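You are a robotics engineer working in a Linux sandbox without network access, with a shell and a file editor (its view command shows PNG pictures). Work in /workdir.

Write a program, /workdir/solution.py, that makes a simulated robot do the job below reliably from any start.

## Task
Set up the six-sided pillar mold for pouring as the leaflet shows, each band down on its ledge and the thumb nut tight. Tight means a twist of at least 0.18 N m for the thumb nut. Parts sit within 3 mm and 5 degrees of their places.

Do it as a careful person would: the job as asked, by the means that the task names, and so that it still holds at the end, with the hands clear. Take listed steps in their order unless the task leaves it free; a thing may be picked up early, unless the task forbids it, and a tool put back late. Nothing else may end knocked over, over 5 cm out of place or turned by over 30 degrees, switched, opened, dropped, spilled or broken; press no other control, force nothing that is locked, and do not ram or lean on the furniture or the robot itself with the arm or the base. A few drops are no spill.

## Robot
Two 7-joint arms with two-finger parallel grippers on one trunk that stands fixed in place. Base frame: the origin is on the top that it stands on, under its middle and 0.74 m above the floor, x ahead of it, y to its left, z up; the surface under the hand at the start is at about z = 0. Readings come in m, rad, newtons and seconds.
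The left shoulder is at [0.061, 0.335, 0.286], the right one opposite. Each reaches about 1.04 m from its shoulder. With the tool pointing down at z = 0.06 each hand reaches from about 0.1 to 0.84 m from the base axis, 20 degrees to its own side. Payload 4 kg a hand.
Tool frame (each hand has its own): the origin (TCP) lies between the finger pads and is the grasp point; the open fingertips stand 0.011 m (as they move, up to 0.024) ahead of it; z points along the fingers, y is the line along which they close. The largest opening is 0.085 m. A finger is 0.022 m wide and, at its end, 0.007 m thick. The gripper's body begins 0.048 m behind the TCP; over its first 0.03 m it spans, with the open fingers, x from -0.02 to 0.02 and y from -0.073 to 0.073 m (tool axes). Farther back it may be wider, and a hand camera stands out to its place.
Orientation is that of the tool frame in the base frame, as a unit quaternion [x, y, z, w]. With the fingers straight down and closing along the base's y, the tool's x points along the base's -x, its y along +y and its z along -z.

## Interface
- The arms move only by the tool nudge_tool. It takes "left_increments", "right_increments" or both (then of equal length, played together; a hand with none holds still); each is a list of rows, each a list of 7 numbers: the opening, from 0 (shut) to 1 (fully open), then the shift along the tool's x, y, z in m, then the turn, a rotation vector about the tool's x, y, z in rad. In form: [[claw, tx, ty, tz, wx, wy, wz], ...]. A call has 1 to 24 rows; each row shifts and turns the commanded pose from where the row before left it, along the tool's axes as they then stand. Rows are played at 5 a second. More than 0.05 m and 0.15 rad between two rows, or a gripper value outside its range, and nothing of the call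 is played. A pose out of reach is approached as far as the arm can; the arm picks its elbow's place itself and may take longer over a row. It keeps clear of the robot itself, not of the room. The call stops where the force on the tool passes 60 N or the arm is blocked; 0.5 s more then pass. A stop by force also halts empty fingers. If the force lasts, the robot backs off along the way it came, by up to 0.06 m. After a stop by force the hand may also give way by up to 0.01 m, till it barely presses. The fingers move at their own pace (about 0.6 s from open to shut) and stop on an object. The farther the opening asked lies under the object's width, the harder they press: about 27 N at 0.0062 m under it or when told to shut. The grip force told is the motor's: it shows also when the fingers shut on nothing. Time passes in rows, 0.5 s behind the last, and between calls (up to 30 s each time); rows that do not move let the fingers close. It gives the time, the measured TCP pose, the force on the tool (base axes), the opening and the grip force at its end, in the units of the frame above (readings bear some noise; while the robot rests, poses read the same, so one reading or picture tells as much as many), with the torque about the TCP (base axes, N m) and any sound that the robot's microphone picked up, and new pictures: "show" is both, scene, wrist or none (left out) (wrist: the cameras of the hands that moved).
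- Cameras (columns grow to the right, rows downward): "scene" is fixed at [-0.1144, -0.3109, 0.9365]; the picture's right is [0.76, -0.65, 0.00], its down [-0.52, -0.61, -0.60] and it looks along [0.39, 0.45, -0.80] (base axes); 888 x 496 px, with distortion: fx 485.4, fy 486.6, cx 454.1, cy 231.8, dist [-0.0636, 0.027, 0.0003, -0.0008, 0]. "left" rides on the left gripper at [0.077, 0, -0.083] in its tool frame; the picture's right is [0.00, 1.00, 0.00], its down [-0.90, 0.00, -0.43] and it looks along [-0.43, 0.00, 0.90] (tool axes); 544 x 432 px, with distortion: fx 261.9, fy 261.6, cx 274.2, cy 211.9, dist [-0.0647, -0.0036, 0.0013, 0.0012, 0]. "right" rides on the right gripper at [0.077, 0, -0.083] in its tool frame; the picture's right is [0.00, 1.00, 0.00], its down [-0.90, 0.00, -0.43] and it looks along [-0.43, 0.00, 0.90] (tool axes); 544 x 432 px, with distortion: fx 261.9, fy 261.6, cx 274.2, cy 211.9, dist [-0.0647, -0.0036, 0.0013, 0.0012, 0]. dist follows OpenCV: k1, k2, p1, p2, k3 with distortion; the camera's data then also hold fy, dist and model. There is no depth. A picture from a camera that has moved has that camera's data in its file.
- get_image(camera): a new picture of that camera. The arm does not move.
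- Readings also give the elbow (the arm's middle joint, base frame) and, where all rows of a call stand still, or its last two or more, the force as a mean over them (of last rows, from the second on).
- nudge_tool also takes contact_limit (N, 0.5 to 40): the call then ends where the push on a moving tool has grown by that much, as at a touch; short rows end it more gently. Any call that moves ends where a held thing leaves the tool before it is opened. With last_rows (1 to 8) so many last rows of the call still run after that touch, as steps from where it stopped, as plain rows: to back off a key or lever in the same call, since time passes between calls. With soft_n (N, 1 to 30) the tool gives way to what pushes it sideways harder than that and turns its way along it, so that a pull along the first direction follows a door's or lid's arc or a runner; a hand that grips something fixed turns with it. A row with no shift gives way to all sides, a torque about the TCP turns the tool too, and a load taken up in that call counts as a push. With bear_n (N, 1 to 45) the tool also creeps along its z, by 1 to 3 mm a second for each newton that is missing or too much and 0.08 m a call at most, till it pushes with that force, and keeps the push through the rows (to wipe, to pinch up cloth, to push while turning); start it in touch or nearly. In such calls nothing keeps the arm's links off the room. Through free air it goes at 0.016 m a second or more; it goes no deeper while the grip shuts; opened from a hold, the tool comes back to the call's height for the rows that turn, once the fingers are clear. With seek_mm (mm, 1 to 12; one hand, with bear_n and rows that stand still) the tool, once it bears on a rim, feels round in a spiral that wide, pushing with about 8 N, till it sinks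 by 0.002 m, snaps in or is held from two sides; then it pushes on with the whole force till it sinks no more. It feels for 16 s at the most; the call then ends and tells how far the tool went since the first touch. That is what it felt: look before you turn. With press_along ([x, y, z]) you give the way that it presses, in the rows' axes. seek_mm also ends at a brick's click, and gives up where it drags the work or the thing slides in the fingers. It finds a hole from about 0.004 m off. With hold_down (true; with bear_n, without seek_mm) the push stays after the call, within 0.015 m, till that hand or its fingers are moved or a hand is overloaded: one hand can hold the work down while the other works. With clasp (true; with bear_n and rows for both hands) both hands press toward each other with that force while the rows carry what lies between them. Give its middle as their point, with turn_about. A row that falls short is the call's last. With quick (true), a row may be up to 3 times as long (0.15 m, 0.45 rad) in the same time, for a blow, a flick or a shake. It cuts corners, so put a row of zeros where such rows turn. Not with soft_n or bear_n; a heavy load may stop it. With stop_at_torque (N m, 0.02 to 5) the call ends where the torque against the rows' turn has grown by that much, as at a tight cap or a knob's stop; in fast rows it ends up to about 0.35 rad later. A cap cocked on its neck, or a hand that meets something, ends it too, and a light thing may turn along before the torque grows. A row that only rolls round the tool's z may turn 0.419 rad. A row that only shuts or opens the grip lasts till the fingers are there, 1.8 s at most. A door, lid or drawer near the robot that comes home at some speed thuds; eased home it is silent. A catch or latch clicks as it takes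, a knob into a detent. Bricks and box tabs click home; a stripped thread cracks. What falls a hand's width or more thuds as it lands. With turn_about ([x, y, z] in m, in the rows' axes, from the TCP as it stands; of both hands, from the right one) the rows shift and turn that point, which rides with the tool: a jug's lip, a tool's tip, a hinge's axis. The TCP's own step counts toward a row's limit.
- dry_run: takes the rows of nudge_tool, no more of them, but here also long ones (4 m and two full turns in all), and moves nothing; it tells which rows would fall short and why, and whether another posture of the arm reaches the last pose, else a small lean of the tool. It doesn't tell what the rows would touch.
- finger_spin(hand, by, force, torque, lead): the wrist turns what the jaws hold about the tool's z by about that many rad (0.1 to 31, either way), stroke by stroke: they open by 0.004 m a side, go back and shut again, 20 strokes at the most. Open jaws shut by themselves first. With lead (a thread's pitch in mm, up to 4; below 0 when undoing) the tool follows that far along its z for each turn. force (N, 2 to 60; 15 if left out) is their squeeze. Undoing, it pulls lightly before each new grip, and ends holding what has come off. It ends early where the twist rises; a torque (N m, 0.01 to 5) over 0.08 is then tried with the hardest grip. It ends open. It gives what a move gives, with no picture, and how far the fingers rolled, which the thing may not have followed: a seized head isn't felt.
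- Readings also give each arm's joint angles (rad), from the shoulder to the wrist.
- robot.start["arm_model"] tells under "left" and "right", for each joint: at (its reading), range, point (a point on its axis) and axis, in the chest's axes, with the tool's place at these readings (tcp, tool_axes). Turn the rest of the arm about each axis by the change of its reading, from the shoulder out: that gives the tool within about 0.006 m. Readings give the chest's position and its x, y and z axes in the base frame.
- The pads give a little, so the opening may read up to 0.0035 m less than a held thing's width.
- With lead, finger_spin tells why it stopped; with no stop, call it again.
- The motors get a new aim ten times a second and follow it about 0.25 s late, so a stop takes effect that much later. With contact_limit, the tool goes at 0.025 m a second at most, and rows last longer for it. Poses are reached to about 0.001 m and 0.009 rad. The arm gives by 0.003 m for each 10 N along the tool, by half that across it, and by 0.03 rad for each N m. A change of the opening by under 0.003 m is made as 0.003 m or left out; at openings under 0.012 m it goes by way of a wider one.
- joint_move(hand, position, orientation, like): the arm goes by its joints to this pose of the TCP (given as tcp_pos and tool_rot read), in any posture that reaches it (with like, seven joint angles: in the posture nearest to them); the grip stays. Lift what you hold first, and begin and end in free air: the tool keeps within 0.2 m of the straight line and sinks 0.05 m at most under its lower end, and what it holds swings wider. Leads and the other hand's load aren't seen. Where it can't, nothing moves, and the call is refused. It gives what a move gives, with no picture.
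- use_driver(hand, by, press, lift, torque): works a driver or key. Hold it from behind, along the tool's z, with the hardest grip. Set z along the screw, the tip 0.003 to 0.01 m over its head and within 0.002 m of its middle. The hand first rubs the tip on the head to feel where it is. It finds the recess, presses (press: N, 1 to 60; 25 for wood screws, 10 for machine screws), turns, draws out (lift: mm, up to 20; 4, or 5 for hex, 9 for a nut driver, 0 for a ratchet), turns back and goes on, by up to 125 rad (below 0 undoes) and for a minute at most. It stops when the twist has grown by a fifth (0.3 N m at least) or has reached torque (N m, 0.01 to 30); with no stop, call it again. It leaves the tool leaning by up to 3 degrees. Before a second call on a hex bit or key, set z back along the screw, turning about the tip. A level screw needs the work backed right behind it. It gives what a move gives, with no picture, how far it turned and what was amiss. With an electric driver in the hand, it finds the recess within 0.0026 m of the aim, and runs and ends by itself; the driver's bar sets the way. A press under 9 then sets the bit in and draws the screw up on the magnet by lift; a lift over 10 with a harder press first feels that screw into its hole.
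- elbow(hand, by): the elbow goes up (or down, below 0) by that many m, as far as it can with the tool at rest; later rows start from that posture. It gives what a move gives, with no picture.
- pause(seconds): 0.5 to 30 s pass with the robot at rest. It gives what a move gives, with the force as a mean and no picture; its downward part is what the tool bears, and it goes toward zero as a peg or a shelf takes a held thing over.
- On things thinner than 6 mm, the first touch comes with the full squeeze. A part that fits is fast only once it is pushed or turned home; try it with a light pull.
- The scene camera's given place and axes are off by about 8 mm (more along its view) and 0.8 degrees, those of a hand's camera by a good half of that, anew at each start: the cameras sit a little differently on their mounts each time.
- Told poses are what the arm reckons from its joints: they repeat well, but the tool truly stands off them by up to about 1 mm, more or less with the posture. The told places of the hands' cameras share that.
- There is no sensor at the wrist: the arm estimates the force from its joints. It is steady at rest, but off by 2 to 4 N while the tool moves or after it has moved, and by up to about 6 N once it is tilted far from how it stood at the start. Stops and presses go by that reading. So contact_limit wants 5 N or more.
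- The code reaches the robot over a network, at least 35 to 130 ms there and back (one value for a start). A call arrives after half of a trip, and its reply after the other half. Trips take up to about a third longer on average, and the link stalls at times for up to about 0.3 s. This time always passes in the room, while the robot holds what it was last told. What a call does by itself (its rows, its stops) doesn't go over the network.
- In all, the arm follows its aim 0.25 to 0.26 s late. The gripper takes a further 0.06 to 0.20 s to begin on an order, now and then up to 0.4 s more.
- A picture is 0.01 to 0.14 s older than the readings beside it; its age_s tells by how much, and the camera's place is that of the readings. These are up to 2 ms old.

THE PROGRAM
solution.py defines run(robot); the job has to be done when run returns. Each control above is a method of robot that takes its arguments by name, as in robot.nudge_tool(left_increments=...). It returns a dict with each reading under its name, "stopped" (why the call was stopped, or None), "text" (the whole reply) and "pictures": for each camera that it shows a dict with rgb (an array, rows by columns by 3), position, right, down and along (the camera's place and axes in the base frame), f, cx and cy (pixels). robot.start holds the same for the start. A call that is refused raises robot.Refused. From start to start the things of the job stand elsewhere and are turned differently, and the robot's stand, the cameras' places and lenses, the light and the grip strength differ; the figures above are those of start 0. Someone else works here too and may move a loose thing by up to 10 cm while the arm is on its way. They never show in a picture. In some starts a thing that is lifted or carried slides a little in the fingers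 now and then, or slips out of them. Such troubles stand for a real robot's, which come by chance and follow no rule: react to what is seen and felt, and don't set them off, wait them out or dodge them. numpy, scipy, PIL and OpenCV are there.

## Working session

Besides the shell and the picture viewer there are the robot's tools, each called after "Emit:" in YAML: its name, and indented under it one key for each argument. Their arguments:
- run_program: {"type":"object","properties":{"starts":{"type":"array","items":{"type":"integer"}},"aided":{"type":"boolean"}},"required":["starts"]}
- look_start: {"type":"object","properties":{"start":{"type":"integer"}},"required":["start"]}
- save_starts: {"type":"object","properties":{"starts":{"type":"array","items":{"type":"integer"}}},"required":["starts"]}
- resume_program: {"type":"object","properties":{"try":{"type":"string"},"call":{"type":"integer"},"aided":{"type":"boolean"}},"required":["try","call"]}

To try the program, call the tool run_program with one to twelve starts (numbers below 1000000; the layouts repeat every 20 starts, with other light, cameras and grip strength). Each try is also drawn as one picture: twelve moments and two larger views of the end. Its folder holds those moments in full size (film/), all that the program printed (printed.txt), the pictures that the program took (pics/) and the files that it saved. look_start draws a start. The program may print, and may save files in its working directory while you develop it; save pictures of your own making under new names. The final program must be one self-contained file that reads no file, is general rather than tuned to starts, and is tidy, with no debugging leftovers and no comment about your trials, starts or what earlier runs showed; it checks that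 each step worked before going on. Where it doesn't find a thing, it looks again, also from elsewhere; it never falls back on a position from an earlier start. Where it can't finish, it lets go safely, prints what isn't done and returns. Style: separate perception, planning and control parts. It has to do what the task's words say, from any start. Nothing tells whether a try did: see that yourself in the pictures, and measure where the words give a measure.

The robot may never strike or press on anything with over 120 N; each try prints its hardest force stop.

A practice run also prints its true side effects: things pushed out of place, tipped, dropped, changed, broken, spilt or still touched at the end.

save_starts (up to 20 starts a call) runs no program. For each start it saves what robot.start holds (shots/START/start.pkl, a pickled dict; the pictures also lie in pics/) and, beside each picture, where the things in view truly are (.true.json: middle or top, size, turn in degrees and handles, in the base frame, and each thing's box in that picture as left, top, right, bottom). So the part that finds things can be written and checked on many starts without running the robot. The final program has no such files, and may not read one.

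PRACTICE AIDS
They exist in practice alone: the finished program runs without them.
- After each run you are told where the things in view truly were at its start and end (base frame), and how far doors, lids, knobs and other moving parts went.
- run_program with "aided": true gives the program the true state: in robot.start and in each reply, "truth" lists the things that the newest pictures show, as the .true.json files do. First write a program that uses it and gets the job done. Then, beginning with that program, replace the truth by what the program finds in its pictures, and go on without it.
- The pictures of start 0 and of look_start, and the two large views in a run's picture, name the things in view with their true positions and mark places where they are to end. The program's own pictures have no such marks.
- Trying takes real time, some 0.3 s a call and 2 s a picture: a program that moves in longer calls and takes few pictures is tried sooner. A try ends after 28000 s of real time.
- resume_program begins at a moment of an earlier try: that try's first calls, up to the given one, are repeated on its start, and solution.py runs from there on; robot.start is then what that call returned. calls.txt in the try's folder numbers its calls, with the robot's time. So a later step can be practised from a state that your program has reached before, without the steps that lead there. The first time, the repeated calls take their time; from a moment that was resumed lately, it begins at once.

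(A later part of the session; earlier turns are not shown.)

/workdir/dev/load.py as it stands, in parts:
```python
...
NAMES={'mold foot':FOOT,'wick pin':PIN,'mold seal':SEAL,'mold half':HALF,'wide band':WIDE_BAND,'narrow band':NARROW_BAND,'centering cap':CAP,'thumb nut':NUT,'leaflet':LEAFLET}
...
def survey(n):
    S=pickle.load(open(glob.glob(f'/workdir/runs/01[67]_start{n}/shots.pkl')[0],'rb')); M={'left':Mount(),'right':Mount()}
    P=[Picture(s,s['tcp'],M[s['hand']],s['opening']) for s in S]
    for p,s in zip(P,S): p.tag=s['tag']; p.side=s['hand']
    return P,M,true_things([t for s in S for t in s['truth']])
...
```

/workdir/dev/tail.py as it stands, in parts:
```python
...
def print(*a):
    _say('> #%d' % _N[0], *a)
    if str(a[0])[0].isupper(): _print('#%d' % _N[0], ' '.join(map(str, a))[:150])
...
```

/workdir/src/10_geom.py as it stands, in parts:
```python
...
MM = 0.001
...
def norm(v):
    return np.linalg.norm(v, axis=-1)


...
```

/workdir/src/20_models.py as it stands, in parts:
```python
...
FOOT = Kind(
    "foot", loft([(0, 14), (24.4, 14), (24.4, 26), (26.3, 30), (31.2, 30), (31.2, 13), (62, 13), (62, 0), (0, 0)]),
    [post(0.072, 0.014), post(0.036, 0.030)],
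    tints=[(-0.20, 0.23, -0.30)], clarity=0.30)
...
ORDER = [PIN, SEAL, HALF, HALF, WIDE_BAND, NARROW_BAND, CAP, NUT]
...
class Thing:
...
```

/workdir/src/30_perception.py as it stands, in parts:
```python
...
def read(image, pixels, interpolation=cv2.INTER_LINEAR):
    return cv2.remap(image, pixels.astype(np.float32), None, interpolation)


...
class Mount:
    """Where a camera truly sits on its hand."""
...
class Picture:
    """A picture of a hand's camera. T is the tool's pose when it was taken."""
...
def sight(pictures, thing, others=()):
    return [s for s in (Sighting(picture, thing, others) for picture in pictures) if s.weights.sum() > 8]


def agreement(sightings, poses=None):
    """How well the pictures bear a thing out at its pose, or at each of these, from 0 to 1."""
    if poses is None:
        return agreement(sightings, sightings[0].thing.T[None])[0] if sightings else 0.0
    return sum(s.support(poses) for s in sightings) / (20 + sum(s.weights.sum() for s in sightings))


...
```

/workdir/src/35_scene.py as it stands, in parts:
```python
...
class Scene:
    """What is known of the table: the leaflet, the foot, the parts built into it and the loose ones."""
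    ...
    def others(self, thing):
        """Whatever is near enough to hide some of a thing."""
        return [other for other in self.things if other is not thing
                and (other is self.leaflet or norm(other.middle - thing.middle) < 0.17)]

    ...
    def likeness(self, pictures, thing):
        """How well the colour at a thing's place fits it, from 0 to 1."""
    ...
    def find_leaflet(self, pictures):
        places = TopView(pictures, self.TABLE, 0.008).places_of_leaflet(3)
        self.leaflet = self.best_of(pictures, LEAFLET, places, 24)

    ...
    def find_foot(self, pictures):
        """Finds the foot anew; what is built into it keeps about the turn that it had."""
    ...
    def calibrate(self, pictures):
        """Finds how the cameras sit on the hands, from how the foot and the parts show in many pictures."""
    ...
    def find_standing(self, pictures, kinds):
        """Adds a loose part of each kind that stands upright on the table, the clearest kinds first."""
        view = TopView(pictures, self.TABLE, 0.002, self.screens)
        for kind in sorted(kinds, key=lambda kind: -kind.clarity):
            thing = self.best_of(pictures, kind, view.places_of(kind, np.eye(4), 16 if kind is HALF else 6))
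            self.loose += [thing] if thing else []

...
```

```bash
cd /workdir; for n in 214 215 216 217; do echo == $n; grep -E "found|grasp|set down|^> |SOUND|stopped:" runs/035_start$n/log.txt | cut -c1-220; done
```

```text
== 214
   #51 grasp ('right', 'wick pin', 2, array([ 2.,  0., -0.]), array([0.379, 0.213, 0.107]))
   #71 SOUND heard: thud
> #72 Test drop wick pin 22 27 [0.206 0.196 0.219]
> #72 Setback: test drop.
> #74 Setback: the wick pin is not in the hand.
   #84 found wick pin 4 [(80, np.float64(0.42)), (55, np.float64(0.34))] [(array([0.139, 0.229, 0.018]), 106)]
   #91 found wick pin 3 [(110, np.float64(0.53)), (97, np.float64(0.51))] [(array([0.14 , 0.228, 0.019]), 106)]
   #91 grasp ('right', 'wick pin', 5, array([-27.,  16.,   3.]), array([0.121, 0.237, 0.03 ]))
   #115 set down [ 0.23  -0.06   0.013] 100 [90. 22.  0.]
   #115 grasp ('left', 'wick pin', 6, array([-90.,  36.,   0.]), array([ 0.23 , -0.056,  0.029]))
   #137 set down [ 0.53  -0.12   0.064] 0 [-30. -64.   0.]
   #137 grasp ('right', 'wick pin', 2, array([60.,  0.,  0.]), array([ 0.53 , -0.12 ,  0.107]))
> #171 wick pin: [-0.   0.1 -1.7] mm, [-0.1 -0.4  0.5] degrees
   #171 grasp ('left', 'seal', 1, array([35.,  0.,  0.]), array([0.292, 0.488, 0.029]))
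> #207 seal push: 44.1 mm left [ 2.7 -1.2 -2.6]
> #208 seal push: 3.6 mm left [ 0.3 -2.4 10.7]
> #220 seal push: 7.5 mm left [ 0.6 -5.6 20.1]
> #221 seal bear: 6.3 mm left [-0.6 -9.4 25.7]
> #222 seal bear: -1.8 mm left [-0.4 -5.9 21.7]
> #228 seal: [-0.5  0.5 -0.8] mm, [0.5 0.1 0. ] degrees
   #228 grasp ('right', 'mold half', 0, array([ 2., -0.,  0.]), array([0.425, 0.042, 0.118]))
   #247 SOUND heard: thud, thud
> #248 Test drop mold half 7 15 [0.311 0.115 0.26 ]
> #248 Setback: test drop.
> #249 Setback: the mold half is not in the hand.
   #258 found mold half 4 [(275, np.float64(0.56)), (255, np.float64(0.59))] [(array([ 0.326, -0.035,  0.013]), 93)]
   #265 found mold half 3 [(277, np.float64(0.53)), (248, np.float64(0.54))] [(array([ 0.325, -0.034,  0.013]), 93)]
   #265 grasp ('left', 'mold half', 0, array([ 0., -0., -0.]), array([0.404, 0.337, 0.118]))
> #305 mold half: [0.2 0.6 1. ] mm, [-0. -0. -0.] degrees
   #305 grasp ('left', 'mold half', 4, array([-119.,   36.,    0.]), array([ 0.318, -0.046,  0.033]))
   #329 set down [ 0.537 -0.133  0.055] 0 [-60. -56.  -0.]
   #329 grasp ('right', 'mold half', 0, array([30.,  0.,  0.]), array([ 0.541, -0.139,  0.118]))
> #366 mold half: [0.6 0.1 1.8] mm, [-0.  -0.3  0.3] degrees
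> #366 Giving up: end of test.
> #368 Not done: wide band, narrow band, centering cap, thumb nut
== 215
   #53 grasp ('left', 'wick pin', 0, array([-60.,   0.,  -0.]), array([0.376, 0.333, 0.107]))
> #87 wick pin: [ 0.9 -0.7  0.4] mm, [-0.1 -0.2 -0.1] degrees
   #87 grasp ('right', 'seal', 2, array([75.,  0.,  0.]), array([0.315, 0.145, 0.029]))
> #92 Setback: the seal does not show between the fingers.
   #93 grasp ('right', 'seal', 2, array([75.,  0.,  0.]), array([0.315, 0.144, 0.029]))
   #95 grasp ('right', 'seal', 0, array([-29.,   0.,   0.]), array([0.335, 0.238, 0.029]))
   #113 SOUND heard: thud
> #114 Test drop seal 15 26 [0.323 0.098 0.218]
> #114 Setback: test drop.
> #115 Setback: the seal is not in the hand.
   #124 found seal 4 [(116, np.float64(0.51)), (116, np.float64(0.51))] [(array([0.385, 0.064, 0.021]), 19)]
   #131 found seal 3 [(136, np.float64(0.62)), (135, np.float64(0.62))] [(array([0.383, 0.064, 0.019]), 155)]
   #131 grasp ('right', 'seal', 3, array([-42., -36., -21.]), array([0.381, 0.075, 0.035]))
> #147 Setback: the right hand has no free way.
   #158 set down [ 0.47  -0.36   0.022] 98 [60. 38.  0.]
   #158 grasp ('right', 'seal', 3, array([-120.,   36.,    0.]), array([ 0.465, -0.369,  0.033]))
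   #183 set down [0.32  0.18  0.012] 0 [ 60. -60.  -1.]
   #183 grasp ('right', 'seal', 2, array([30.,  0.,  0.]), array([0.32 , 0.18 , 0.029]))
> #218 seal push: -0.6 mm left [-2.7 -2.2  8.2]
> #230 seal push: 7.0 mm left [-4.  -3.8 26.6]
> #231 seal bear: 6.4 mm left [-5.  -4.5 25.3]
> #232 seal bear: -1.7 mm left [-3.6 -4.2 31.3]
> #238 seal: [ 0.4 -0.1 -0.2] mm, [ 0.6 -0.3  0.1] degrees
   #238 grasp ('left', 'mold half', 0, array([-25.,   0.,  -0.]), array([ 0.179, -0.082,  0.118]))
   #241 grasp ('left', 'mold half', 0, array([-34.,  -0.,  -0.]), array([ 0.182, -0.135,  0.118]))
   #243 grasp ('left', 'mold half', 0, array([-143.,    0.,    0.]), array([ 0.201, -0.159,  0.118]))
   #246 grasp ('left', 'mold half', 0, array([-26.,   0.,  -0.]), array([ 0.144, -0.173,  0.118]))
> #248 Setback: the mold half does not stay in its place.
   #248 grasp ('left', 'mold half', 0, array([-76.,   0.,   0.]), array([ 0.193, -0.153,  0.118]))
> #250 Setback: the mold half is not where it was.
   #259 found mold half 4 [(185, np.float64(0.45)), (160, np.float64(0.45))] [(array([0.159, 0.052, 0.055]), 0), (array([-0.087, -0.38 ,  0.109]), 46)]
   #265 found mold half 3 [(205, np.float64(0.47)), (182, np.float64(0.48))] [(array([0.159, 0.05 , 0.055]), 0)]
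   #265 grasp ('right', 'mold half', 0, array([71.,  0., -0.]), array([0.152, 0.053, 0.118]))
> #304 mold half: [-0.2  0.2 -0.1] mm, [-0.1 -0.  -0.7] degrees
   #304 grasp ('right', 'mold half', 0, array([-25.,   0.,   0.]), array([0.237, 0.254, 0.118]))
> #342 mold half: [0.3 0.  0.4] mm, [ 0.1 -0.2 -0.2] degrees
> #342 Giving up: end of test.
> #343 Not done: wide band, narrow band, centering cap, thumb nut
== 216
   #55 grasp ('left', 'wick pin', 4, array([-72.,   0.,   0.]), array([0.388, 0.188, 0.107]))
   #73 SOUND heard: thud
> #74 Test drop wick pin 3 13 [0.381 0.158 0.219]
> #74 Setback: test drop.
> #76 Setback: the wick pin is not in the hand.
   #85 found wick pin 4 [(168, np.float64(0.63)), (147, np.float64(0.63))] [(array([0.305, 0.139, 0.013]), 100)]
   #91 found wick pin 3 [(180, np.float64(0.67)), (157, np.float64(0.67))] [(array([0.305, 0.14 , 0.013]), 100)]
   #91 grasp ('right', 'wick pin', 5, array([ 35., -46.,   0.]), array([0.274, 0.118, 0.027]))
   #119 set down [0.2   0.09  0.064] 0 [-0. 53.  0.]
   #119 grasp ('right', 'wick pin', 0, array([30.,  0.,  0.]), array([0.2  , 0.09 , 0.107]))
> #157 wick pin: [ 0.5 -0.5  1.5] mm, [-0.1 -0.2  0.8] degrees
   #157 grasp ('right', 'seal', 0, array([4., 8., 0.]), array([0.087, 0.106, 0.029]))
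   #174 SOUND heard: thud
> #175 Test drop seal 2 13 [0.086 0.104 0.167]
> #175 Setback: test drop.
> #177 Setback: the seal is not in the hand.
   #187 found seal 4 [(234, np.float64(0.82)), (229, np.float64(0.82))] [(array([0.099, 0.044, 0.012]), 0)]
   #195 found seal 3 [(252, np.float64(0.79)), (251, np.float64(0.79))] [(array([0.099, 0.044, 0.012]), 0)]
   #195 grasp ('right', 'seal', 2, array([72.,  8.,  0.]), array([0.1  , 0.046, 0.029]))
> #234 seal push: -0.5 mm left [0.3 0.8 5.6]
> #246 seal push: 6.7 mm left [-1.8 -4.2 19.8]
> #247 seal bear: -2.0 mm left [-2.4 -5.7 25.5]
> #254 seal: [-0.5  0.   0.6] mm, [-0.2  0.3  0.3] degrees
   #254 grasp ('right', 'mold half', 0, array([144.,   0.,  -0.]), array([0.265, 0.192, 0.118]))
> #289 mold half: [-0.1  0.1  1.1] mm, [ 0.1 -0.   0.2] degrees
   #289 grasp ('left', 'mold half', 0, array([-92.,   0.,  -0.]), array([0.363, 0.337, 0.118]))
> #325 mold half: [0.  0.2 0.1] mm, [0.2 0.3 0. ] degrees
> #325 Giving up: end of test.
> #327 Not done: wide band, narrow band, centering cap, thumb nut
== 217
   #51 grasp ('left', 'wick pin', 1, array([25.,  0., -0.]), array([0.378, 0.422, 0.107]))
   #69 SOUND heard: thud
> #70 Test drop wick pin 17 19 [0.362 0.014 0.108]
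> #70 Setback: test drop.
> #72 Setback: the wick pin is not in the hand.
   #82 found wick pin 4 [(104, np.float64(0.5)), (56, np.float64(0.34))] [(array([0.32 , 0.071, 0.021]), 106)]
   #88 found wick pin 3 [(98, np.float64(0.48)), (50, np.float64(0.32))] [(array([0.32 , 0.071, 0.021]), 106)]
   #88 grasp ('right', 'wick pin', 0, array([-58., -36., -17.]), array([0.304, 0.102, 0.03 ]))
   #92 grasp None
> #92 Setback: there is no way to take the wick pin.
   #122 found wick pin 14 [(23, np.float64(0.33)), (21, np.float64(0.37))] [(array([0.852, 0.067, 0.013]), 100)]
   #122 found mold half 14 [(215, np.float64(0.39)), (198, np.float64(0.4))] [(array([0.377, 0.237, 0.055]), 0), (array([0.844, 0.023, 0.013]), 93)]
   #128 found mold half 3 [(215, np.float64(0.51)), (188, np.float64(0.52))] [(array([0.377, 0.236, 0.055]), 0)]
   #160 found wick pin 14 [(37, np.float64(0.29)), (29, np.float64(0.28))] [(array([0.852, 0.095, 0.013]), 100)]
   #190 found wick pin 14 [(20, np.float64(0.33)), (18, np.float64(0.31))] [(array([ 0.61 , -0.239,  0.018]), 105), (array([0.601, 0.198, 0.013]), 100)]
   #197 found wick pin 3 [(54, np.float64(0.33)), (48, np.float64(0.33))] [(array([ 0.617, -0.233,  0.013]), 100), (array([ 0.553, -0.235,  0.015]), 103), (array([ 0.602, -0.178,  0.013]), 100)]
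   #197 grasp None
> #197 Setback: there is no way to take the wick pin.
   #227 found wick pin 14 [(27, np.float64(0.47)), (23, np.float64(0.4))] [(array([0.838, 0.457, 0.034]), 99), (array([0.603, 0.198, 0.013]), 100)]
   #236 found wick pin 3 [(5, np.float64(0.24)), (5, np.float64(0.24))] []
> #236 Giving up: the wick pin could not be built in.
> #237 Not done: wick pin, seal, mold half, mold half, wide band, narrow band, centering cap, thumb nut
```

View /workdir/runs/035_start217/film.png

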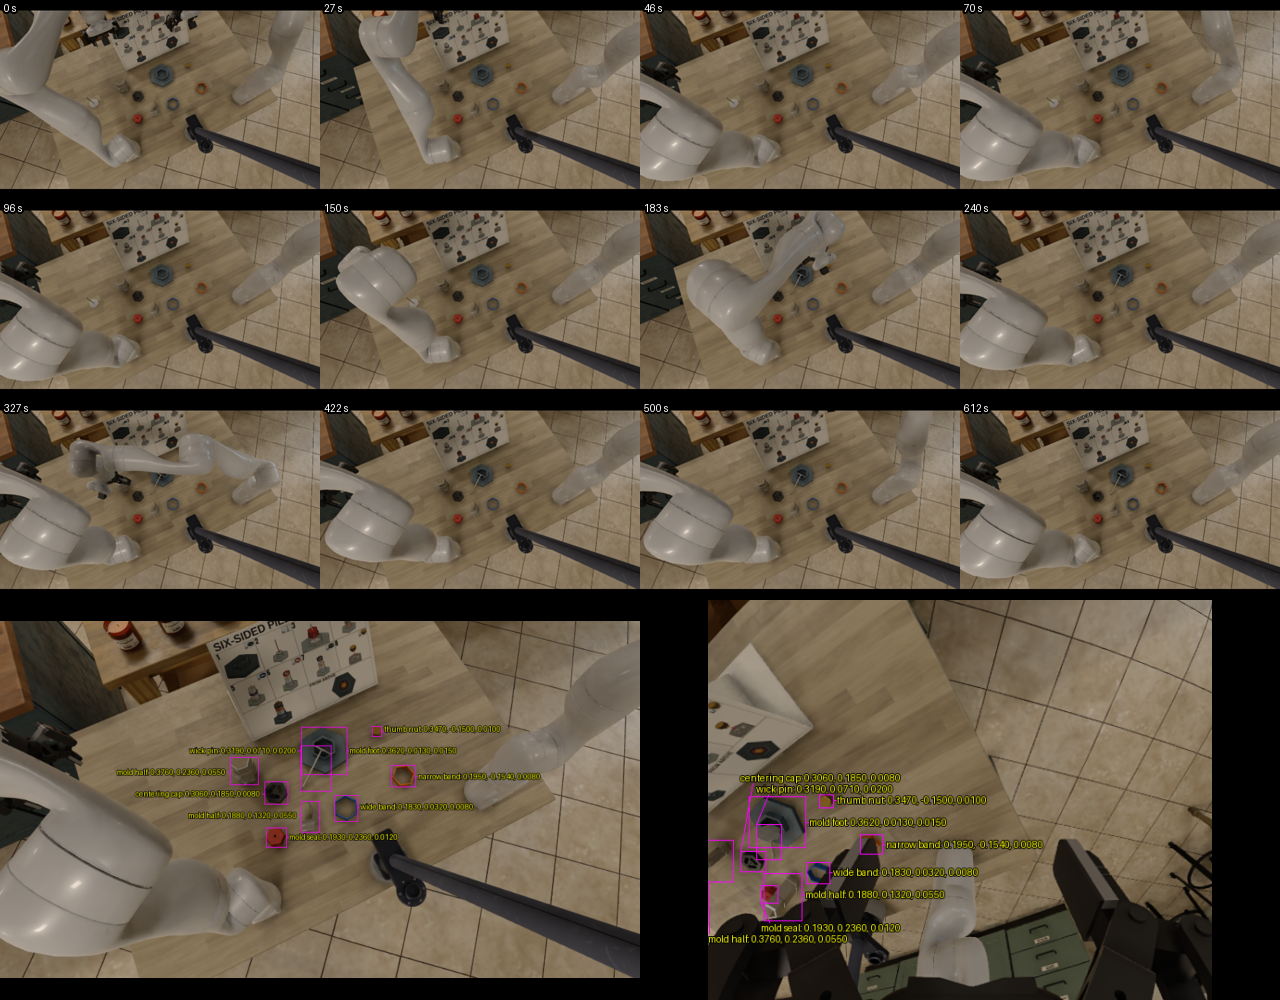

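```bash
cd /workdir; cat dev/show.py; python - <<'EOF'
import pickle,numpy as np
np.set_printoptions(precision=3,suppress=True)
S=pickle.load(open('/workdir/runs/035_start215/shots.pkl','rb'))
last=None
for s in S:
    h=[np.round(T[:3,3],3).tolist() for n,T,held in s.get('scene',[]) if n=='mold half']
    if h!=last: print(s['call'],s['tag'],h)
    last=h
EOF
sed -n 1,40p runs/035_start215/log.txt | cut -c1-150
```

```text
exec(open('/workdir/dev/load.py').read())
S=pickle.load(open(glob.glob(f'/workdir/runs/{sys.argv[1]}*/shots.pkl')[0],'rb'))
K={k.name:k for k in NAMES.values()}
ims=[]
for c in map(int,sys.argv[2:]):
    s=min(S,key=lambda s:abs(s['call']-c))
    p=Picture(s,s['tcp'],Mount(s['mount']),s['opening'])
    th=[Thing(K[n],T,K[n].holds[0] if h else None) for n,T,h in s['scene']]
    im,_=draw(p,th,2); cv2.putText(im,'%d %s'%(s['call'],s['tag'][-28:]),(5,20),0,0.7,(0,0,255),2)
    ims.append(im if len(sys.argv)<5 else cv2.resize(im,None,fx=0.6,fy=0.6,interpolation=cv2.INTER_AREA))
sheet(ims,min(len(ims),2 if len(ims)<5 else 3),'/workdir/dev/o.png')
8 survey look_round look_from look []
53 next_move survey look_from look [[0.171, 0.046, 0.0], [0.246, 0.274, 0.0]]
90 next_move take hover_over look [[0.246, 0.274, 0.0], [0.17, -0.102, 0.0]]
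133 next_move take hover_over look [[0.17, -0.102, 0.0], [0.246, 0.274, 0.0]]
241 next_move take hover_over look [[0.246, 0.274, 0.0], [0.194, -0.116, 0.0]]
243 next_move take hover_over look [[0.246, 0.274, 0.0], [0.187, -0.141, 0.0]]
246 next_move take hover_over look [[0.246, 0.274, 0.0], [0.154, -0.152, 0.0]]
248 next_move take hover_over look [[0.246, 0.274, 0.0], [0.171, -0.158, 0.0]]
250 next_move take hover_over look [[0.246, 0.274, 0.0]]
261 look_closely look_at look_from look [[0.246, 0.274, 0.0], [0.172, 0.047, 0.0]]
265 look_closely look_at look_from look [[0.246, 0.274, 0.0]]
270 next_move take hover_over look [[0.173, 0.046, 0.0], [0.246, 0.274, 0.0]]
272 build_in next_move take look [[0.246, 0.274, 0.0], [-0.0, 0.022, 0.118]]
283 next_move take check_load look [[0.246, 0.274, 0.0], [0.0, 0.023, 0.117]]
285 put_in aim check_load look [[0.246, 0.274, 0.0], [0.0, 0.023, 0.116]]
302 look_at_mold look_at look_from look [[0.246, 0.274, 0.0]]
304 look_at_mold look_at look_from look [[0.316, 0.018, 0.02], [0.246, 0.274, 0.0]]
306 next_move take hover_over look [[0.316, 0.018, 0.02], [0.246, 0.273, 0.0]]
308 build_in next_move take look [[0.316, 0.018, 0.02], [0.0, -0.022, 0.118]]
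320 next_move take check_load look [[0.316, 0.018, 0.02], [-0.0, -0.023, 0.117]]
329 put_in aim check_load look [[0.316, 0.018, 0.02], [0.0, -0.023, 0.116]]
340 look_at_mold look_at look_from look [[0.316, 0.018, 0.02]]
342 look_at_mold look_at look_from look [[0.316, 0.018, 0.02], [0.316, 0.018, 0.02]]
   #53 grasp ('left', 'wick pin', 0, array([-60.,   0.,  -0.]), array([0.376, 0.333, 0.107]))
   #55 track wick pin True [376.3 331.8] -0.2 agr 0.62
   #57 track wick pin True [376.2 332.1] 1.0 agr 0.63
   #57 track wick pin True [376.3 332. ] 0.6 agr 0.66
   #62 feel left [-0.2 -0.1  0.6] F [-0.5 -1.3  1.3]
   #68 load wick pin True agr 0.61 open 0.0050 drift [0. 0. 0.] [0. 0. 0.]
   #70 load wick pin True agr 0.74 open 0.0050 drift [-0.1 -0.1  0.1] [ 0.1 -0.2 -0.1]
   #70 track foot True [315.8  17.8] -14.9 agr 0.53
   #75 feel left [-0.1  0.1 -0.8] F [-0.4 -0.6  0.6]
   #76 load wick pin True agr 0.75 open 0.0050 drift [-0.1 -0.1  0. ] [-0.  -0.2  0.1]
   #76 track foot True [316.3  17.7] -15.0 agr 0.53
   #81 feel left [ 0.7 -0.2  1.1] F [-1.8 -2.1  1.8]
   #87 track foot True [315.8  17.8] -15.0 agr 0.58
> #87 wick pin: [ 0.9 -0.7  0.4] mm, [-0.1 -0.2 -0.1] degrees
   #87 grasp ('right', 'seal', 2, array([75.,  0.,  0.]), array([0.315, 0.145, 0.029]))
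   #90 track seal True [314.9 144.2] 15.2 agr 0.73
   #92 track seal False [314.9 144.2] 15.2 agr 0.00
> #92 Setback: the seal does not show between the fingers.
   #93 grasp ('right', 'seal', 2, array([75.,  0.,  0.]), array([0.315, 0.144, 0.029]))
   #95 grasp ('right', 'seal', 0, array([-29.,   0.,   0.]), array([0.335, 0.238, 0.029]))
   #97 track seal True [334.4 237.1] 31.3 agr 0.68
   #99 track seal True [333.7 237.3] 31.2 agr 0.66
   #99 track seal True [333.8 237.2] 31.0 agr 0.70
   #104 feel left [-0.1 -0.6 -0.1] F [0.3 0.3 2.1]
   #111 load seal True agr 0.63 open 0.0393 drift [0. 0. 0.] [0. 0. 0.]
   #113 SOUND heard: thud
> #114 Test drop seal 15 26 [0.323 0.098 0.218]
> #114 Setback: test drop.
> #115 Setback: the seal is not in the hand.
   #124 found seal 4 [(116, np.float64(0.51)), (116, np.float64(0.51))] [(array([0.385, 0.064, 0.021]), 19)]
   #131 found seal 3 [(136, np.float64(0.62)), (135, np.float64(0.62))] [(array([0.383, 0.064, 0.019]), 155)]
   #131 grasp ('right', 'seal', 3, array([-42., -36., -21.]), array([0.381, 0.075, 0.035]))
   #133 track seal True [388.   66.3] 166.1 agr 0.70
   #135 track seal True [387.5  66.1] 166.6 agr 0.80
   #135 track seal True [387.6  66.1] 166.6 agr 0.82
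   #140 feel left [-0.7 -0.3 -0.2] F [0.6 0.7 0. ]
   #147 load seal True agr 0.55 open 0.0492 drift [0. 0. 0.] [0. 0. 0.]
> #147 Setback: the right hand has no free way.
   #151 load seal True agr 0.57 open 0.0492 drift [-0.3 -0.  -0.4] [-0.1  1.4 -0.3]
   #156 feel left [-0.6 -0.7  1.7] F [ 0.9 -2.7  3. ]
```

```bash
cd /workdir; python dev/show.py 035_start215 90 241
```

```text
(no output)
```

View /workdir/dev/o.png

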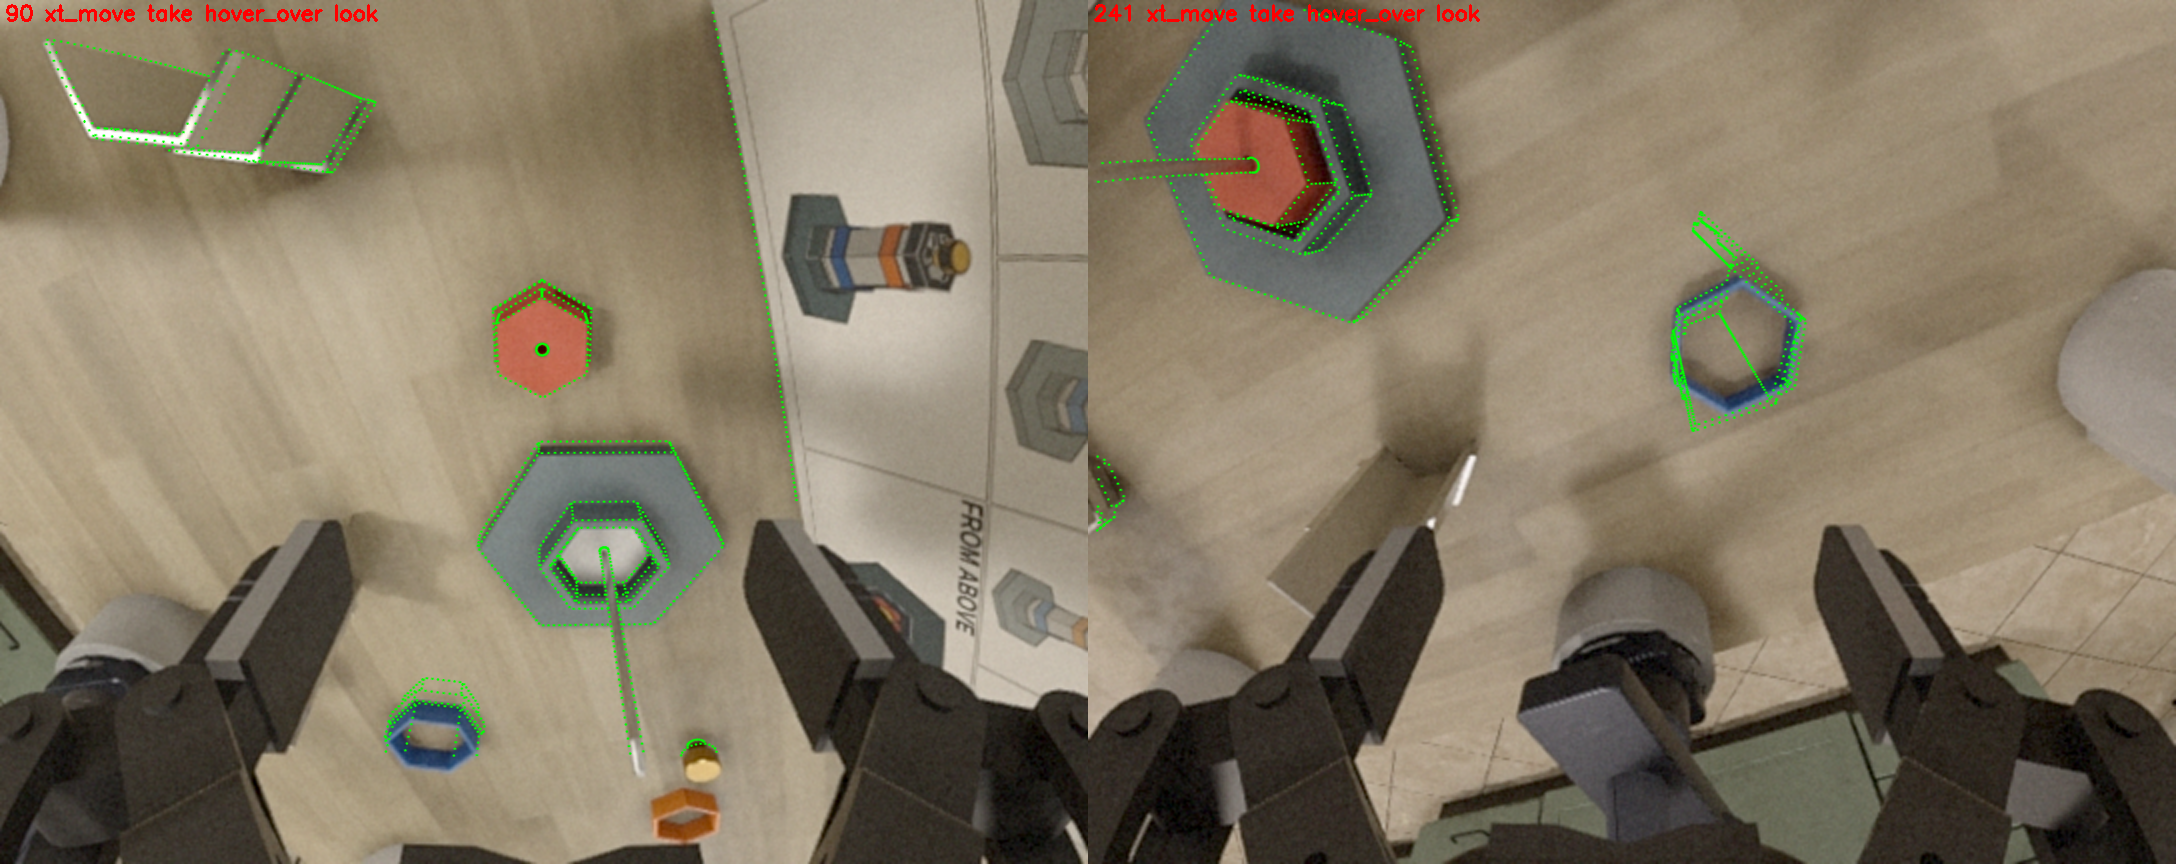

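```bash
cd /workdir; cat dev/t7.py | head -20; grep -h "track mold half" runs/021*/log.txt runs/019*/log.txt runs/035*/log.txt | awk '{print $NF}' | sort -n | awk '{a[NR]=$1} END{for(i=1;i<=NR;i+=int(NR/25)) printf "%s ",a[i]; print NR}'; sed -n '/#88 /,/#122/p' runs/035_start217/log.txt | cut -c1-200; python dev/show.py 035_start217 88 90
```

```text
exec(open('/workdir/dev/load.py').read())
n=int(sys.argv[1]); rng=np.random.default_rng(n)
st=pickle.load(open(f'/workdir/shots/{n%20}/start.pkl','rb'))
arms=[Arm(st,s) for s in('left','right')]
_,_,th=survey(100+n%20)
for kind in (PIN,SEAL,HALF,WIDE_BAND,CAP,NUT) if len(sys.argv)<3 else (HALF,):
  for ri,rest in enumerate(kind.rests[1:]):
    sc=Scene(); sc.leaflet=[t for t in th if t.kind is LEAFLET][0]; sc.foot=[t for t in th if t.kind is FOOT][0]
    i=ORDER.index(kind); pl=Planner(arms,sc)
    for k in ORDER[:i]: sc.built.append(Thing(k,pl.seats(k)[0]))
    sc.loose=[t for t in th if t.kind in ORDER[i+1:] and t.kind is not kind]
    while True:
        t=Thing(kind,shift(*sc.foot.T[:2,3]+rng.uniform(-.2,.2,2))@turn(rng.uniform(0,6.3))@rest)
        pts=apply(t.T,kind.solid.sample(0.01)[0])
        if clearance(pts[None],0,pl.obstacles(arms[0]))[0]>0.002 and t.middle[0]>0.1: break
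    sc.loose.append(t); out=[]; t0=time.time(); at=np.round(t.middle[:2],2)
    for step in range(6):
        g=pl.grasp_for([t])
        if not g: out.append('NONE'); break
        sc.loose.remove(t)
0.44 0.45 0.49 0.50 0.51 0.52 0.53 0.54 0.54 0.55 0.56 0.57 0.58 0.59 0.59 0.60 0.61 0.61 0.62 0.62 0.64 0.64 0.65 0.66 0.67 0.67 0.67 0.69 0.70 87
   #88 found wick pin 3 [(98, np.float64(0.48)), (50, np.float64(0.32))] [(array([0.32 , 0.071, 0.021]), 106)]
   #88 grasp ('right', 'wick pin', 0, array([-58., -36., -17.]), array([0.304, 0.102, 0.03 ]))
   #92 track wick pin True [354.9  20.6] 23.4 agr 0.72
   #92 grasp None
> #92 Setback: there is no way to take the wick pin.
   #122 found wick pin 14 [(23, np.float64(0.33)), (21, np.float64(0.37))] [(array([0.852, 0.067, 0.013]), 100)]
```

View /workdir/dev/o.png

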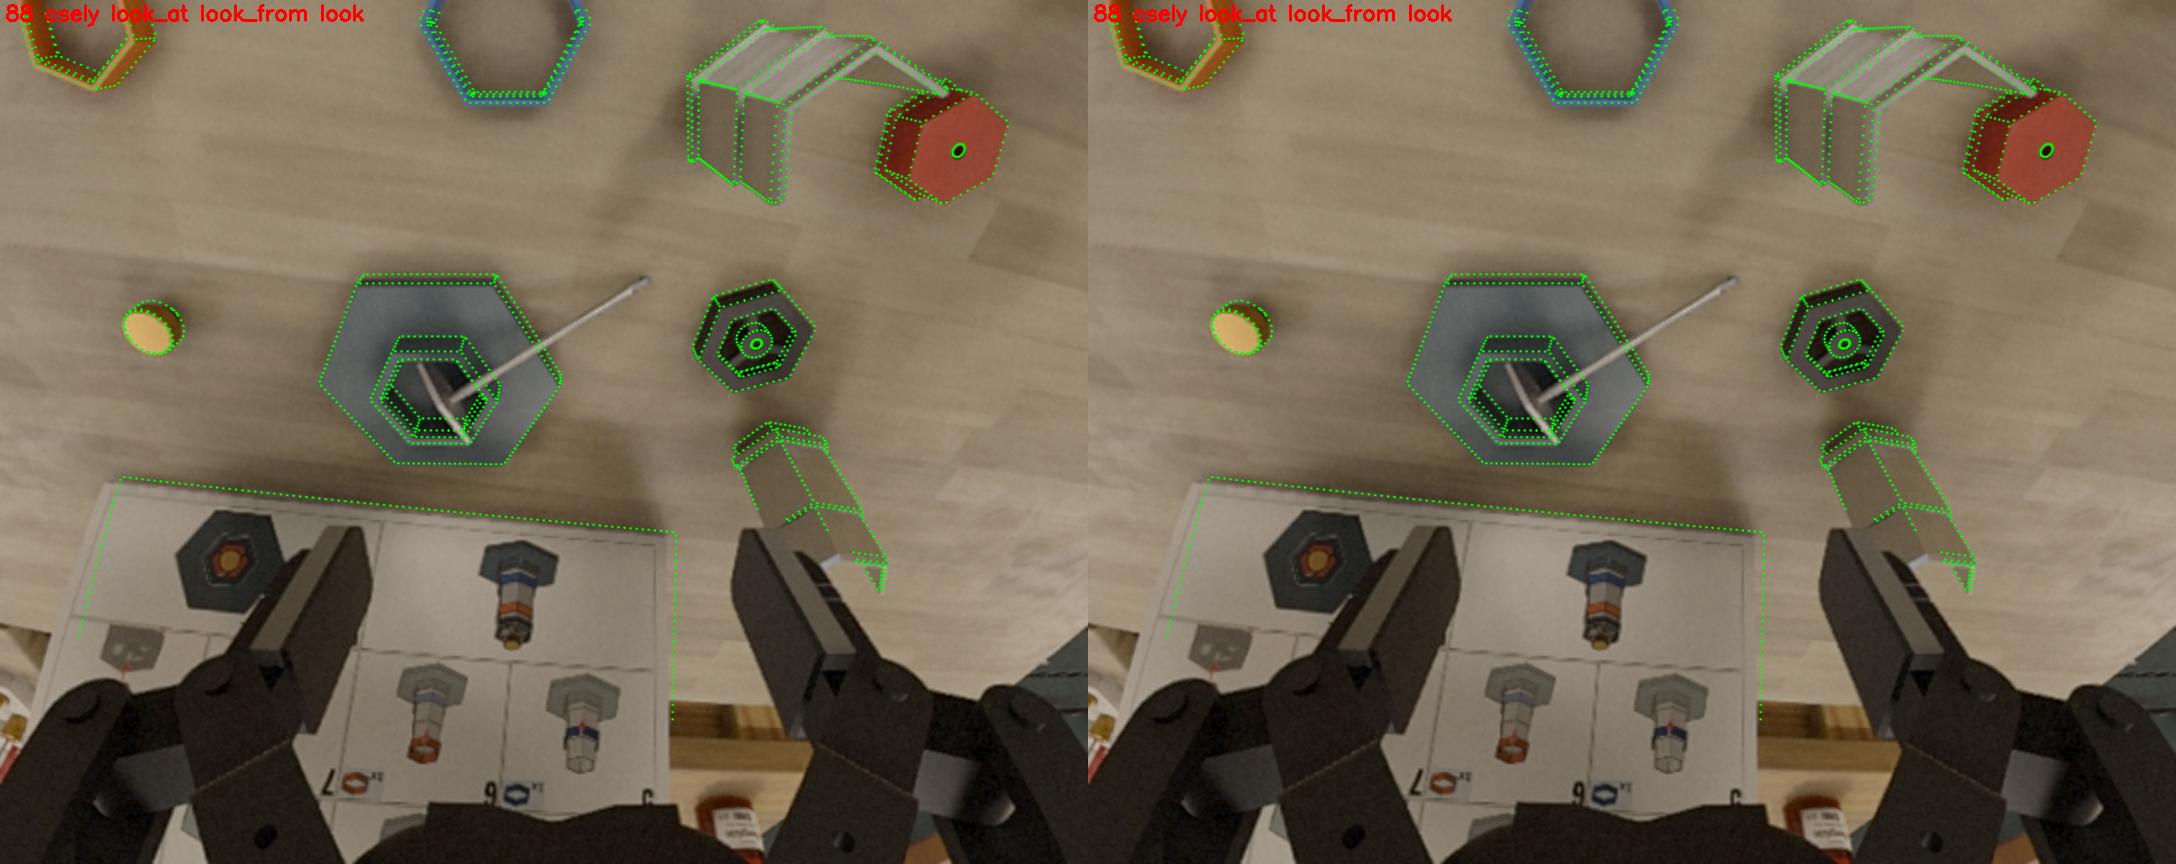

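```bash
cd /workdir; ls dev/*.py; ls -d runs/01[67]* | tr '\n' ' '; cat > dev/t18.py <<'EOF'
exec(open('/workdir/dev/load.py').read())
import multiprocessing as mp
cv2.setNumThreads(1)
def job(n):
    P,M,th=survey(n); sc=Scene(); sc.mounts=M; t0=time.time()
    W=[p for p in P if 'look_round' in p.tag]
    sc.find_leaflet(W); sc.find_foot(W); sc.calibrate(P); sc.find_standing(P,ORDER)
    out=[]
    for t in sc.loose:
        e=min(norm((t.middle-u.middle)[:2]) for u in th if u.kind is t.kind)/MM
        s=sight(P,t,sc.others(t))
        out.append('%s %.1f a%.2f l%.2f'%(t.kind.name[-4:],e,agreement(s),sc.likeness([x.picture for x in s],t)))
    print(n,len(P),len(sc.loose),' | '.join(out),'%.0fs'%(time.time()-t0),flush=True)
with mp.get_context('fork').Pool(2) as Q: Q.map(job,range(100,120),1)
EOF
export OMP_NUM_THREADS=1; time python dev/t18.py
```

```text
dev/an2.py
dev/cal1.py
dev/cfg.py
dev/cmp.py
dev/collect.py
dev/collect2.py
dev/crops.py
dev/dims1.py
dev/dims2.py
dev/dims3.py
dev/dims4.py
dev/drops.py
dev/ed.py
dev/exp1.py
dev/exp2.py
dev/exp3.py
dev/exp4.py
dev/exp5.py
dev/exp6.py
dev/handchk.py
dev/lib0.py
dev/load.py
dev/mast.py
dev/shapes0.py
dev/sheet.py
dev/show.py
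dev/sur.py
dev/t1.py
dev/t10.py
dev/t11.py
dev/t12.py
dev/t13.py
dev/t14.py
dev/t15.py
dev/t16.py
dev/t17.py
dev/t18.py
dev/t19.py
dev/t2.py
dev/t3.py
dev/t4.py
dev/t5.py
dev/t6.py
dev/t7.py
dev/t8.py
dev/t9.py
dev/tail.py
dev/tr.py
dev/vis0.py
dev/z.py
runs/016_start100 runs/016_start101 runs/016_start102 runs/016_start103 runs/016_start104 runs/016_start105 runs/016_start106 runs/016_start107 runs/016_start108 runs/016_start109 runs/017_start110 runs/017_start111 runs/017_start112 runs/017_start113 runs/017_start114 runs/017_start115 runs/017_start116 runs/017_start117 runs/017_start118 runs/017_start119 multiprocessing.pool.RemoteTraceback: 
"""
Traceback (most recent call last):
  File "/workdir/dev/t18.py", line 7, in job
    sc.find_leaflet(W); sc.find_foot(W); sc.calibrate(P); sc.find_standing(P,ORDER)
    ~~~~~~~~~~~~~~~^^^
  File "/workdir/src/35_scene.py", line 96, in find_leaflet
    places = TopView(pictures, self.TABLE, 0.008).places_of_leaflet(3)
  File "/workdir/src/30_perception.py", line 351, in places_of_leaflet
    return self.peaks(points, lambda yaw: {2: signs}, 2 * np.pi, count)
           ~~~~~~~~~~^^^^^^^^^^^^^^^^^^^^^^^^^^^^^^^^^^^^^^^^^^^^^^^^^^
  File "/workdir/src/30_perception.py", line 322, in peaks
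    score += cv2.filter2D(self.layer(level)[channel], -1, kernel, borderType=cv2.BORDER_CONSTANT)
                          ~~~~~~~~~~~~~~~~~^^^^^^^^^
IndexError: tuple index out of range
"""

The above exception was the direct cause of the following exception:

Traceback (most recent call last):
  File "/workdir/dev/t18.py", line 14, in <module>
    with mp.get_context('fork').Pool(2) as Q: Q.map(job,range(100,120),1)
                                              ~~~~~^^^^^^^^^^^^^^^^^^^^^^
IndexError: tuple index out of range

real	0m5.634s
user	0m8.283s
sys	0m2.247s
```

```bash
cd /workdir; export OMP_NUM_THREADS=1; python - <<'EOF'
exec(open('/workdir/dev/load.py').read())
P,M,th=survey(100); print([p.tag for p in P])
EOF
sed -i "s/W=\[p for p in P if 'look_round' in p.tag\]/W=[p for p in P if p.T[2,3]>0.3]/" dev/t18.py; time python dev/t18.py
```

```text
['survey', 'survey', 'survey', 'survey', 'survey', 'survey', 'survey', 'close', 'close', 'close', 'survey', 'survey', 'survey', 'survey', 'survey', 'survey', 'survey', 'close', 'close', 'close']
100 20 8 band 1.4 a0.77 l1.00 | band 1.8 a0.73 l1.00 |  nut 0.8 a0.80 l1.00 | seal 0.6 a0.72 l1.00 |  pin 0.6 a0.62 l1.00 |  cap 1.3 a0.48 l1.00 | half 0.5 a0.36 l1.00 | half 1.6 a0.30 l0.99 41s
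101 20 8 band 0.9 a0.78 l0.98 | band 0.5 a0.79 l1.00 |  nut 0.3 a0.86 l1.00 | seal 0.6 a0.76 l1.00 |  pin 1.1 a0.60 l1.00 |  cap 0.8 a0.53 l1.00 | half 0.5 a0.44 l1.00 | half 0.6 a0.38 l1.00 43s
102 20 8 band 0.9 a0.84 l0.99 | band 1.8 a0.77 l0.99 |  nut 1.3 a0.85 l0.99 | seal 1.0 a0.77 l0.99 |  pin 0.8 a0.63 l1.00 |  cap 0.6 a0.61 l1.00 | half 0.1 a0.54 l0.96 | half 0.7 a0.49 l0.99 42s
103 20 8 band 1.2 a0.83 l1.00 | band 0.6 a0.83 l1.00 |  nut 0.2 a0.87 l0.99 | seal 0.9 a0.80 l1.00 |  pin 0.4 a0.74 l1.00 |  cap 0.6 a0.59 l1.00 | half 0.8 a0.56 l1.00 | half 0.7 a0.43 l1.00 43s
104 20 8 band 0.9 a0.82 l1.00 | band 0.8 a0.81 l1.00 |  nut 1.0 a0.85 l1.00 | seal 0.2 a0.81 l1.00 |  pin 1.8 a0.62 l1.00 |  cap 0.8 a0.59 l1.00 | half 0.7 a0.49 l1.00 | half 15.4 a0.27 l0.97 41s
105 20 8 band 1.0 a0.81 l1.00 | band 0.7 a0.79 l1.00 |  nut 1.1 a0.83 l1.00 | seal 0.4 a0.82 l1.00 |  pin 0.8 a0.68 l1.00 |  cap 0.1 a0.58 l1.00 | half 0.1 a0.45 l1.00 | half 1.3 a0.40 l1.00 40s
106 20 8 band 1.6 a0.80 l1.00 | band 1.3 a0.82 l1.00 |  nut 0.8 a0.90 l1.00 | seal 1.3 a0.77 l1.00 |  pin 0.7 a0.70 l1.00 |  cap 1.3 a0.60 l1.00 | half 1.9 a0.41 l1.00 | half 1.3 a0.40 l0.99 43s
107 20 8 band 0.4 a0.84 l1.00 | band 0.3 a0.82 l1.00 |  nut 1.0 a0.85 l1.00 | seal 0.7 a0.74 l1.00 |  pin 0.4 a0.74 l1.00 |  cap 0.4 a0.50 l1.00 | half 1.5 a0.50 l1.00 | half 1.0 a0.42 l0.99 43s
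108 20 8 band 0.3 a0.80 l1.00 | band 0.3 a0.82 l1.00 |  nut 1.1 a0.76 l1.00 | seal 0.5 a0.77 l1.00 |  pin 1.0 a0.72 l1.00 |  cap 1.0 a0.60 l1.00 | half 1.6 a0.49 l1.00 | half 0.8 a0.38 l0.99 46s
109 20 8 band 2.7 a0.78 l1.00 | band 1.9 a0.80 l1.00 |  nut 0.8 a0.90 l1.00 | seal 0.8 a0.83 l1.00 |  pin 0.8 a0.74 l1.00 |  cap 1.4 a0.57 l1.00 | half 0.9 a0.45 l0.99 | half 0.4 a0.42 l1.00 46s
110 20 8 band 1.0 a0.80 l0.99 | band 0.3 a0.81 l1.00 |  nut 1.1 a0.89 l1.00 | seal 1.3 a0.80 l1.00 |  pin 0.9 a0.68 l1.00 |  cap 0.7 a0.59 l1.00 | half 1.3 a0.45 l1.00 | half 1.1 a0.44 l1.00 44s
111 20 8 band 1.4 a0.80 l0.99 | band 0.5 a0.80 l0.98 |  nut 1.4 a0.82 l1.00 | seal 1.5 a0.75 l1.00 |  pin 1.5 a0.70 l1.00 |  cap 1.0 a0.55 l1.00 | half 1.1 a0.43 l1.00 | half 2.4 a0.39 l1.00 44s
112 20 8 band 1.9 a0.80 l0.98 | band 1.1 a0.80 l1.00 |  nut 0.4 a0.86 l1.00 | seal 0.9 a0.77 l1.00 |  pin 1.4 a0.65 l1.00 |  cap 0.3 a0.52 l1.00 | half 1.1 a0.47 l0.99 | half 1.1 a0.44 l1.00 42s
113 20 8 band 1.7 a0.82 l1.00 | band 1.3 a0.80 l1.00 |  nut 0.4 a0.87 l1.00 | seal 0.5 a0.81 l1.00 |  pin 0.6 a0.72 l1.00 |  cap 0.3 a0.59 l1.00 | half 1.1 a0.47 l0.97 | half 0.3 a0.40 l1.00 45s
114 20 8 band 0.6 a0.84 l1.00 | band 1.2 a0.79 l1.00 |  nut 0.8 a0.86 l1.00 | seal 0.5 a0.78 l1.00 |  pin 0.2 a0.67 l1.00 |  cap 0.5 a0.59 l1.00 | half 0.6 a0.50 l0.83 | half 0.2 a0.41 l1.00 39s
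115 20 8 band 1.2 a0.81 l1.00 | band 1.9 a0.79 l1.00 |  nut 0.6 a0.86 l0.99 | seal 0.8 a0.82 l1.00 |  pin 0.1 a0.69 l1.00 |  cap 0.3 a0.46 l1.00 | half 0.7 a0.43 l1.00 | half 0.6 a0.45 l0.96 39s
116 20 8 band 0.6 a0.82 l1.00 | band 1.4 a0.80 l1.00 |  nut 1.0 a0.87 l1.00 | seal 0.5 a0.79 l1.00 |  pin 0.8 a0.69 l1.00 |  cap 1.2 a0.61 l1.00 | half 0.8 a0.47 l1.00 | half 1.1 a0.46 l1.00 43s
117 20 8 band 0.6 a0.79 l1.00 | band 0.8 a0.77 l1.00 |  nut 0.7 a0.83 l0.99 | seal 0.5 a0.73 l0.96 |  pin 1.1 a0.66 l1.00 |  cap 1.2 a0.52 l1.00 | half 1.3 a0.41 l1.00 | half 1.4 a0.38 l1.00 43s
118 20 8 band 1.2 a0.82 l1.00 | band 0.6 a0.81 l1.00 |  nut 0.6 a0.89 l1.00 | seal 0.7 a0.76 l1.00 |  pin 0.7 a0.68 l1.00 |  cap 1.1 a0.55 l1.00 | half 1.1 a0.44 l1.00 | half 0.2 a0.37 l0.96 43s
119 20 8 band 1.1 a0.82 l0.99 | band 1.1 a0.80 l1.00 |  nut 0.3 a0.83 l1.00 | seal 0.6 a0.78 l1.00 |  pin 1.4 a0.66 l1.00 |  cap 0.7 a0.60 l1.00 | half 1.6 a0.41 l0.99 | half 0.8 a0.34 l1.00 44s
real	7m14.187s
user	14m11.272s
sys	0m3.341s
```

```bash
cd /workdir; export OMP_NUM_THREADS=1; for k in "mold half" "wick pin" seal "wide band" "narrow band" "centering cap" "thumb nut"; do echo -n "$k: "; grep -h "load $k" runs/021*/log.txt runs/024*/log.txt runs/035*/log.txt | sed 's/.*agr //' | awk '{print $1}' | sort -n | head -12 | tr '\n' ' '; echo; done; cat > dev/t20.py <<'EOF'
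exec(open('/workdir/dev/load.py').read())
K={k.name:k for k in NAMES.values()}
from collections import defaultdict
R=defaultdict(list)
for f in sorted(glob.glob('/workdir/runs/021*/shots.pkl')+glob.glob('/workdir/runs/035*/shots.pkl')):
    S=pickle.load(open(f,'rb'))
    for a,b in zip(S,S[1:]):
        if 'look_at_mold' in a['tag'] and 'look_at_mold' in b['tag'] and b['call']-a['call']<6:
            th=[Thing(K[n],T) for n,T,h in b['scene'] if not h]
            foot=[t for t in th if t.kind is FOOT][0]
            on=[t for t in th if norm((t.T[:3,3]-foot.T[:3,3])[:2])<0.01]
            P=[Picture(s,s['tcp'],Mount(s['mount']),s['opening']) for s in (a,b)]
            R[on[-1].kind.name].append(round(agreement(sight(P,on[-1],th)),2))
for k,v in R.items(): print(k,sorted(map(float,v)))
EOF
python dev/t20.py
```

```text
mold half: 0.43 0.45 0.45 0.47 0.47 0.49 0.50 0.50 0.51 0.51 0.51 0.52 
wick pin: 0.45 0.49 0.52 0.57 0.57 0.57 0.58 0.59 0.61 0.61 0.61 0.62 
seal: 0.48 0.50 0.51 0.51 0.51 0.53 0.54 0.55 0.55 0.56 0.56 0.57 
wide band: 0.70 0.71 0.72 0.72 0.74 0.74 0.74 0.75 0.75 0.76 0.76 0.76 
narrow band: 0.63 0.67 0.67 0.68 0.69 0.70 0.70 0.70 0.71 0.72 0.72 0.72 
centering cap: 0.43 0.45 0.47 0.49 0.50 0.50 0.50 0.50 0.50 0.50 0.51 0.52 
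thumb nut: 0.60 0.60 0.62 0.62 0.64 0.64 0.64 0.65 0.65 0.66 0.67 0.67 
wick pin [0.45, 0.46, 0.53, 0.57, 0.58, 0.59, 0.6, 0.64, 0.64, 0.65, 0.66]
seal [0.71, 0.71, 0.72, 0.72, 0.72, 0.73, 0.73, 0.73, 0.74, 0.77, 0.78]
mold half [0.38, 0.44, 0.45, 0.48, 0.5, 0.5, 0.53, 0.54, 0.55, 0.55, 0.56, 0.57, 0.57, 0.59, 0.59, 0.6, 0.61, 0.61, 0.61, 0.62, 0.64]
wide band [0.69, 0.71, 0.72, 0.74, 0.75, 0.76, 0.77]
narrow band [0.7, 0.72, 0.73, 0.75, 0.75, 0.75, 0.78]
centering cap [0.35, 0.38, 0.38, 0.49, 0.52, 0.52, 0.53, 0.53, 0.56, 0.56]
thumb nut [0.75, 0.76, 0.76, 0.79, 0.8, 0.8, 0.81]
```

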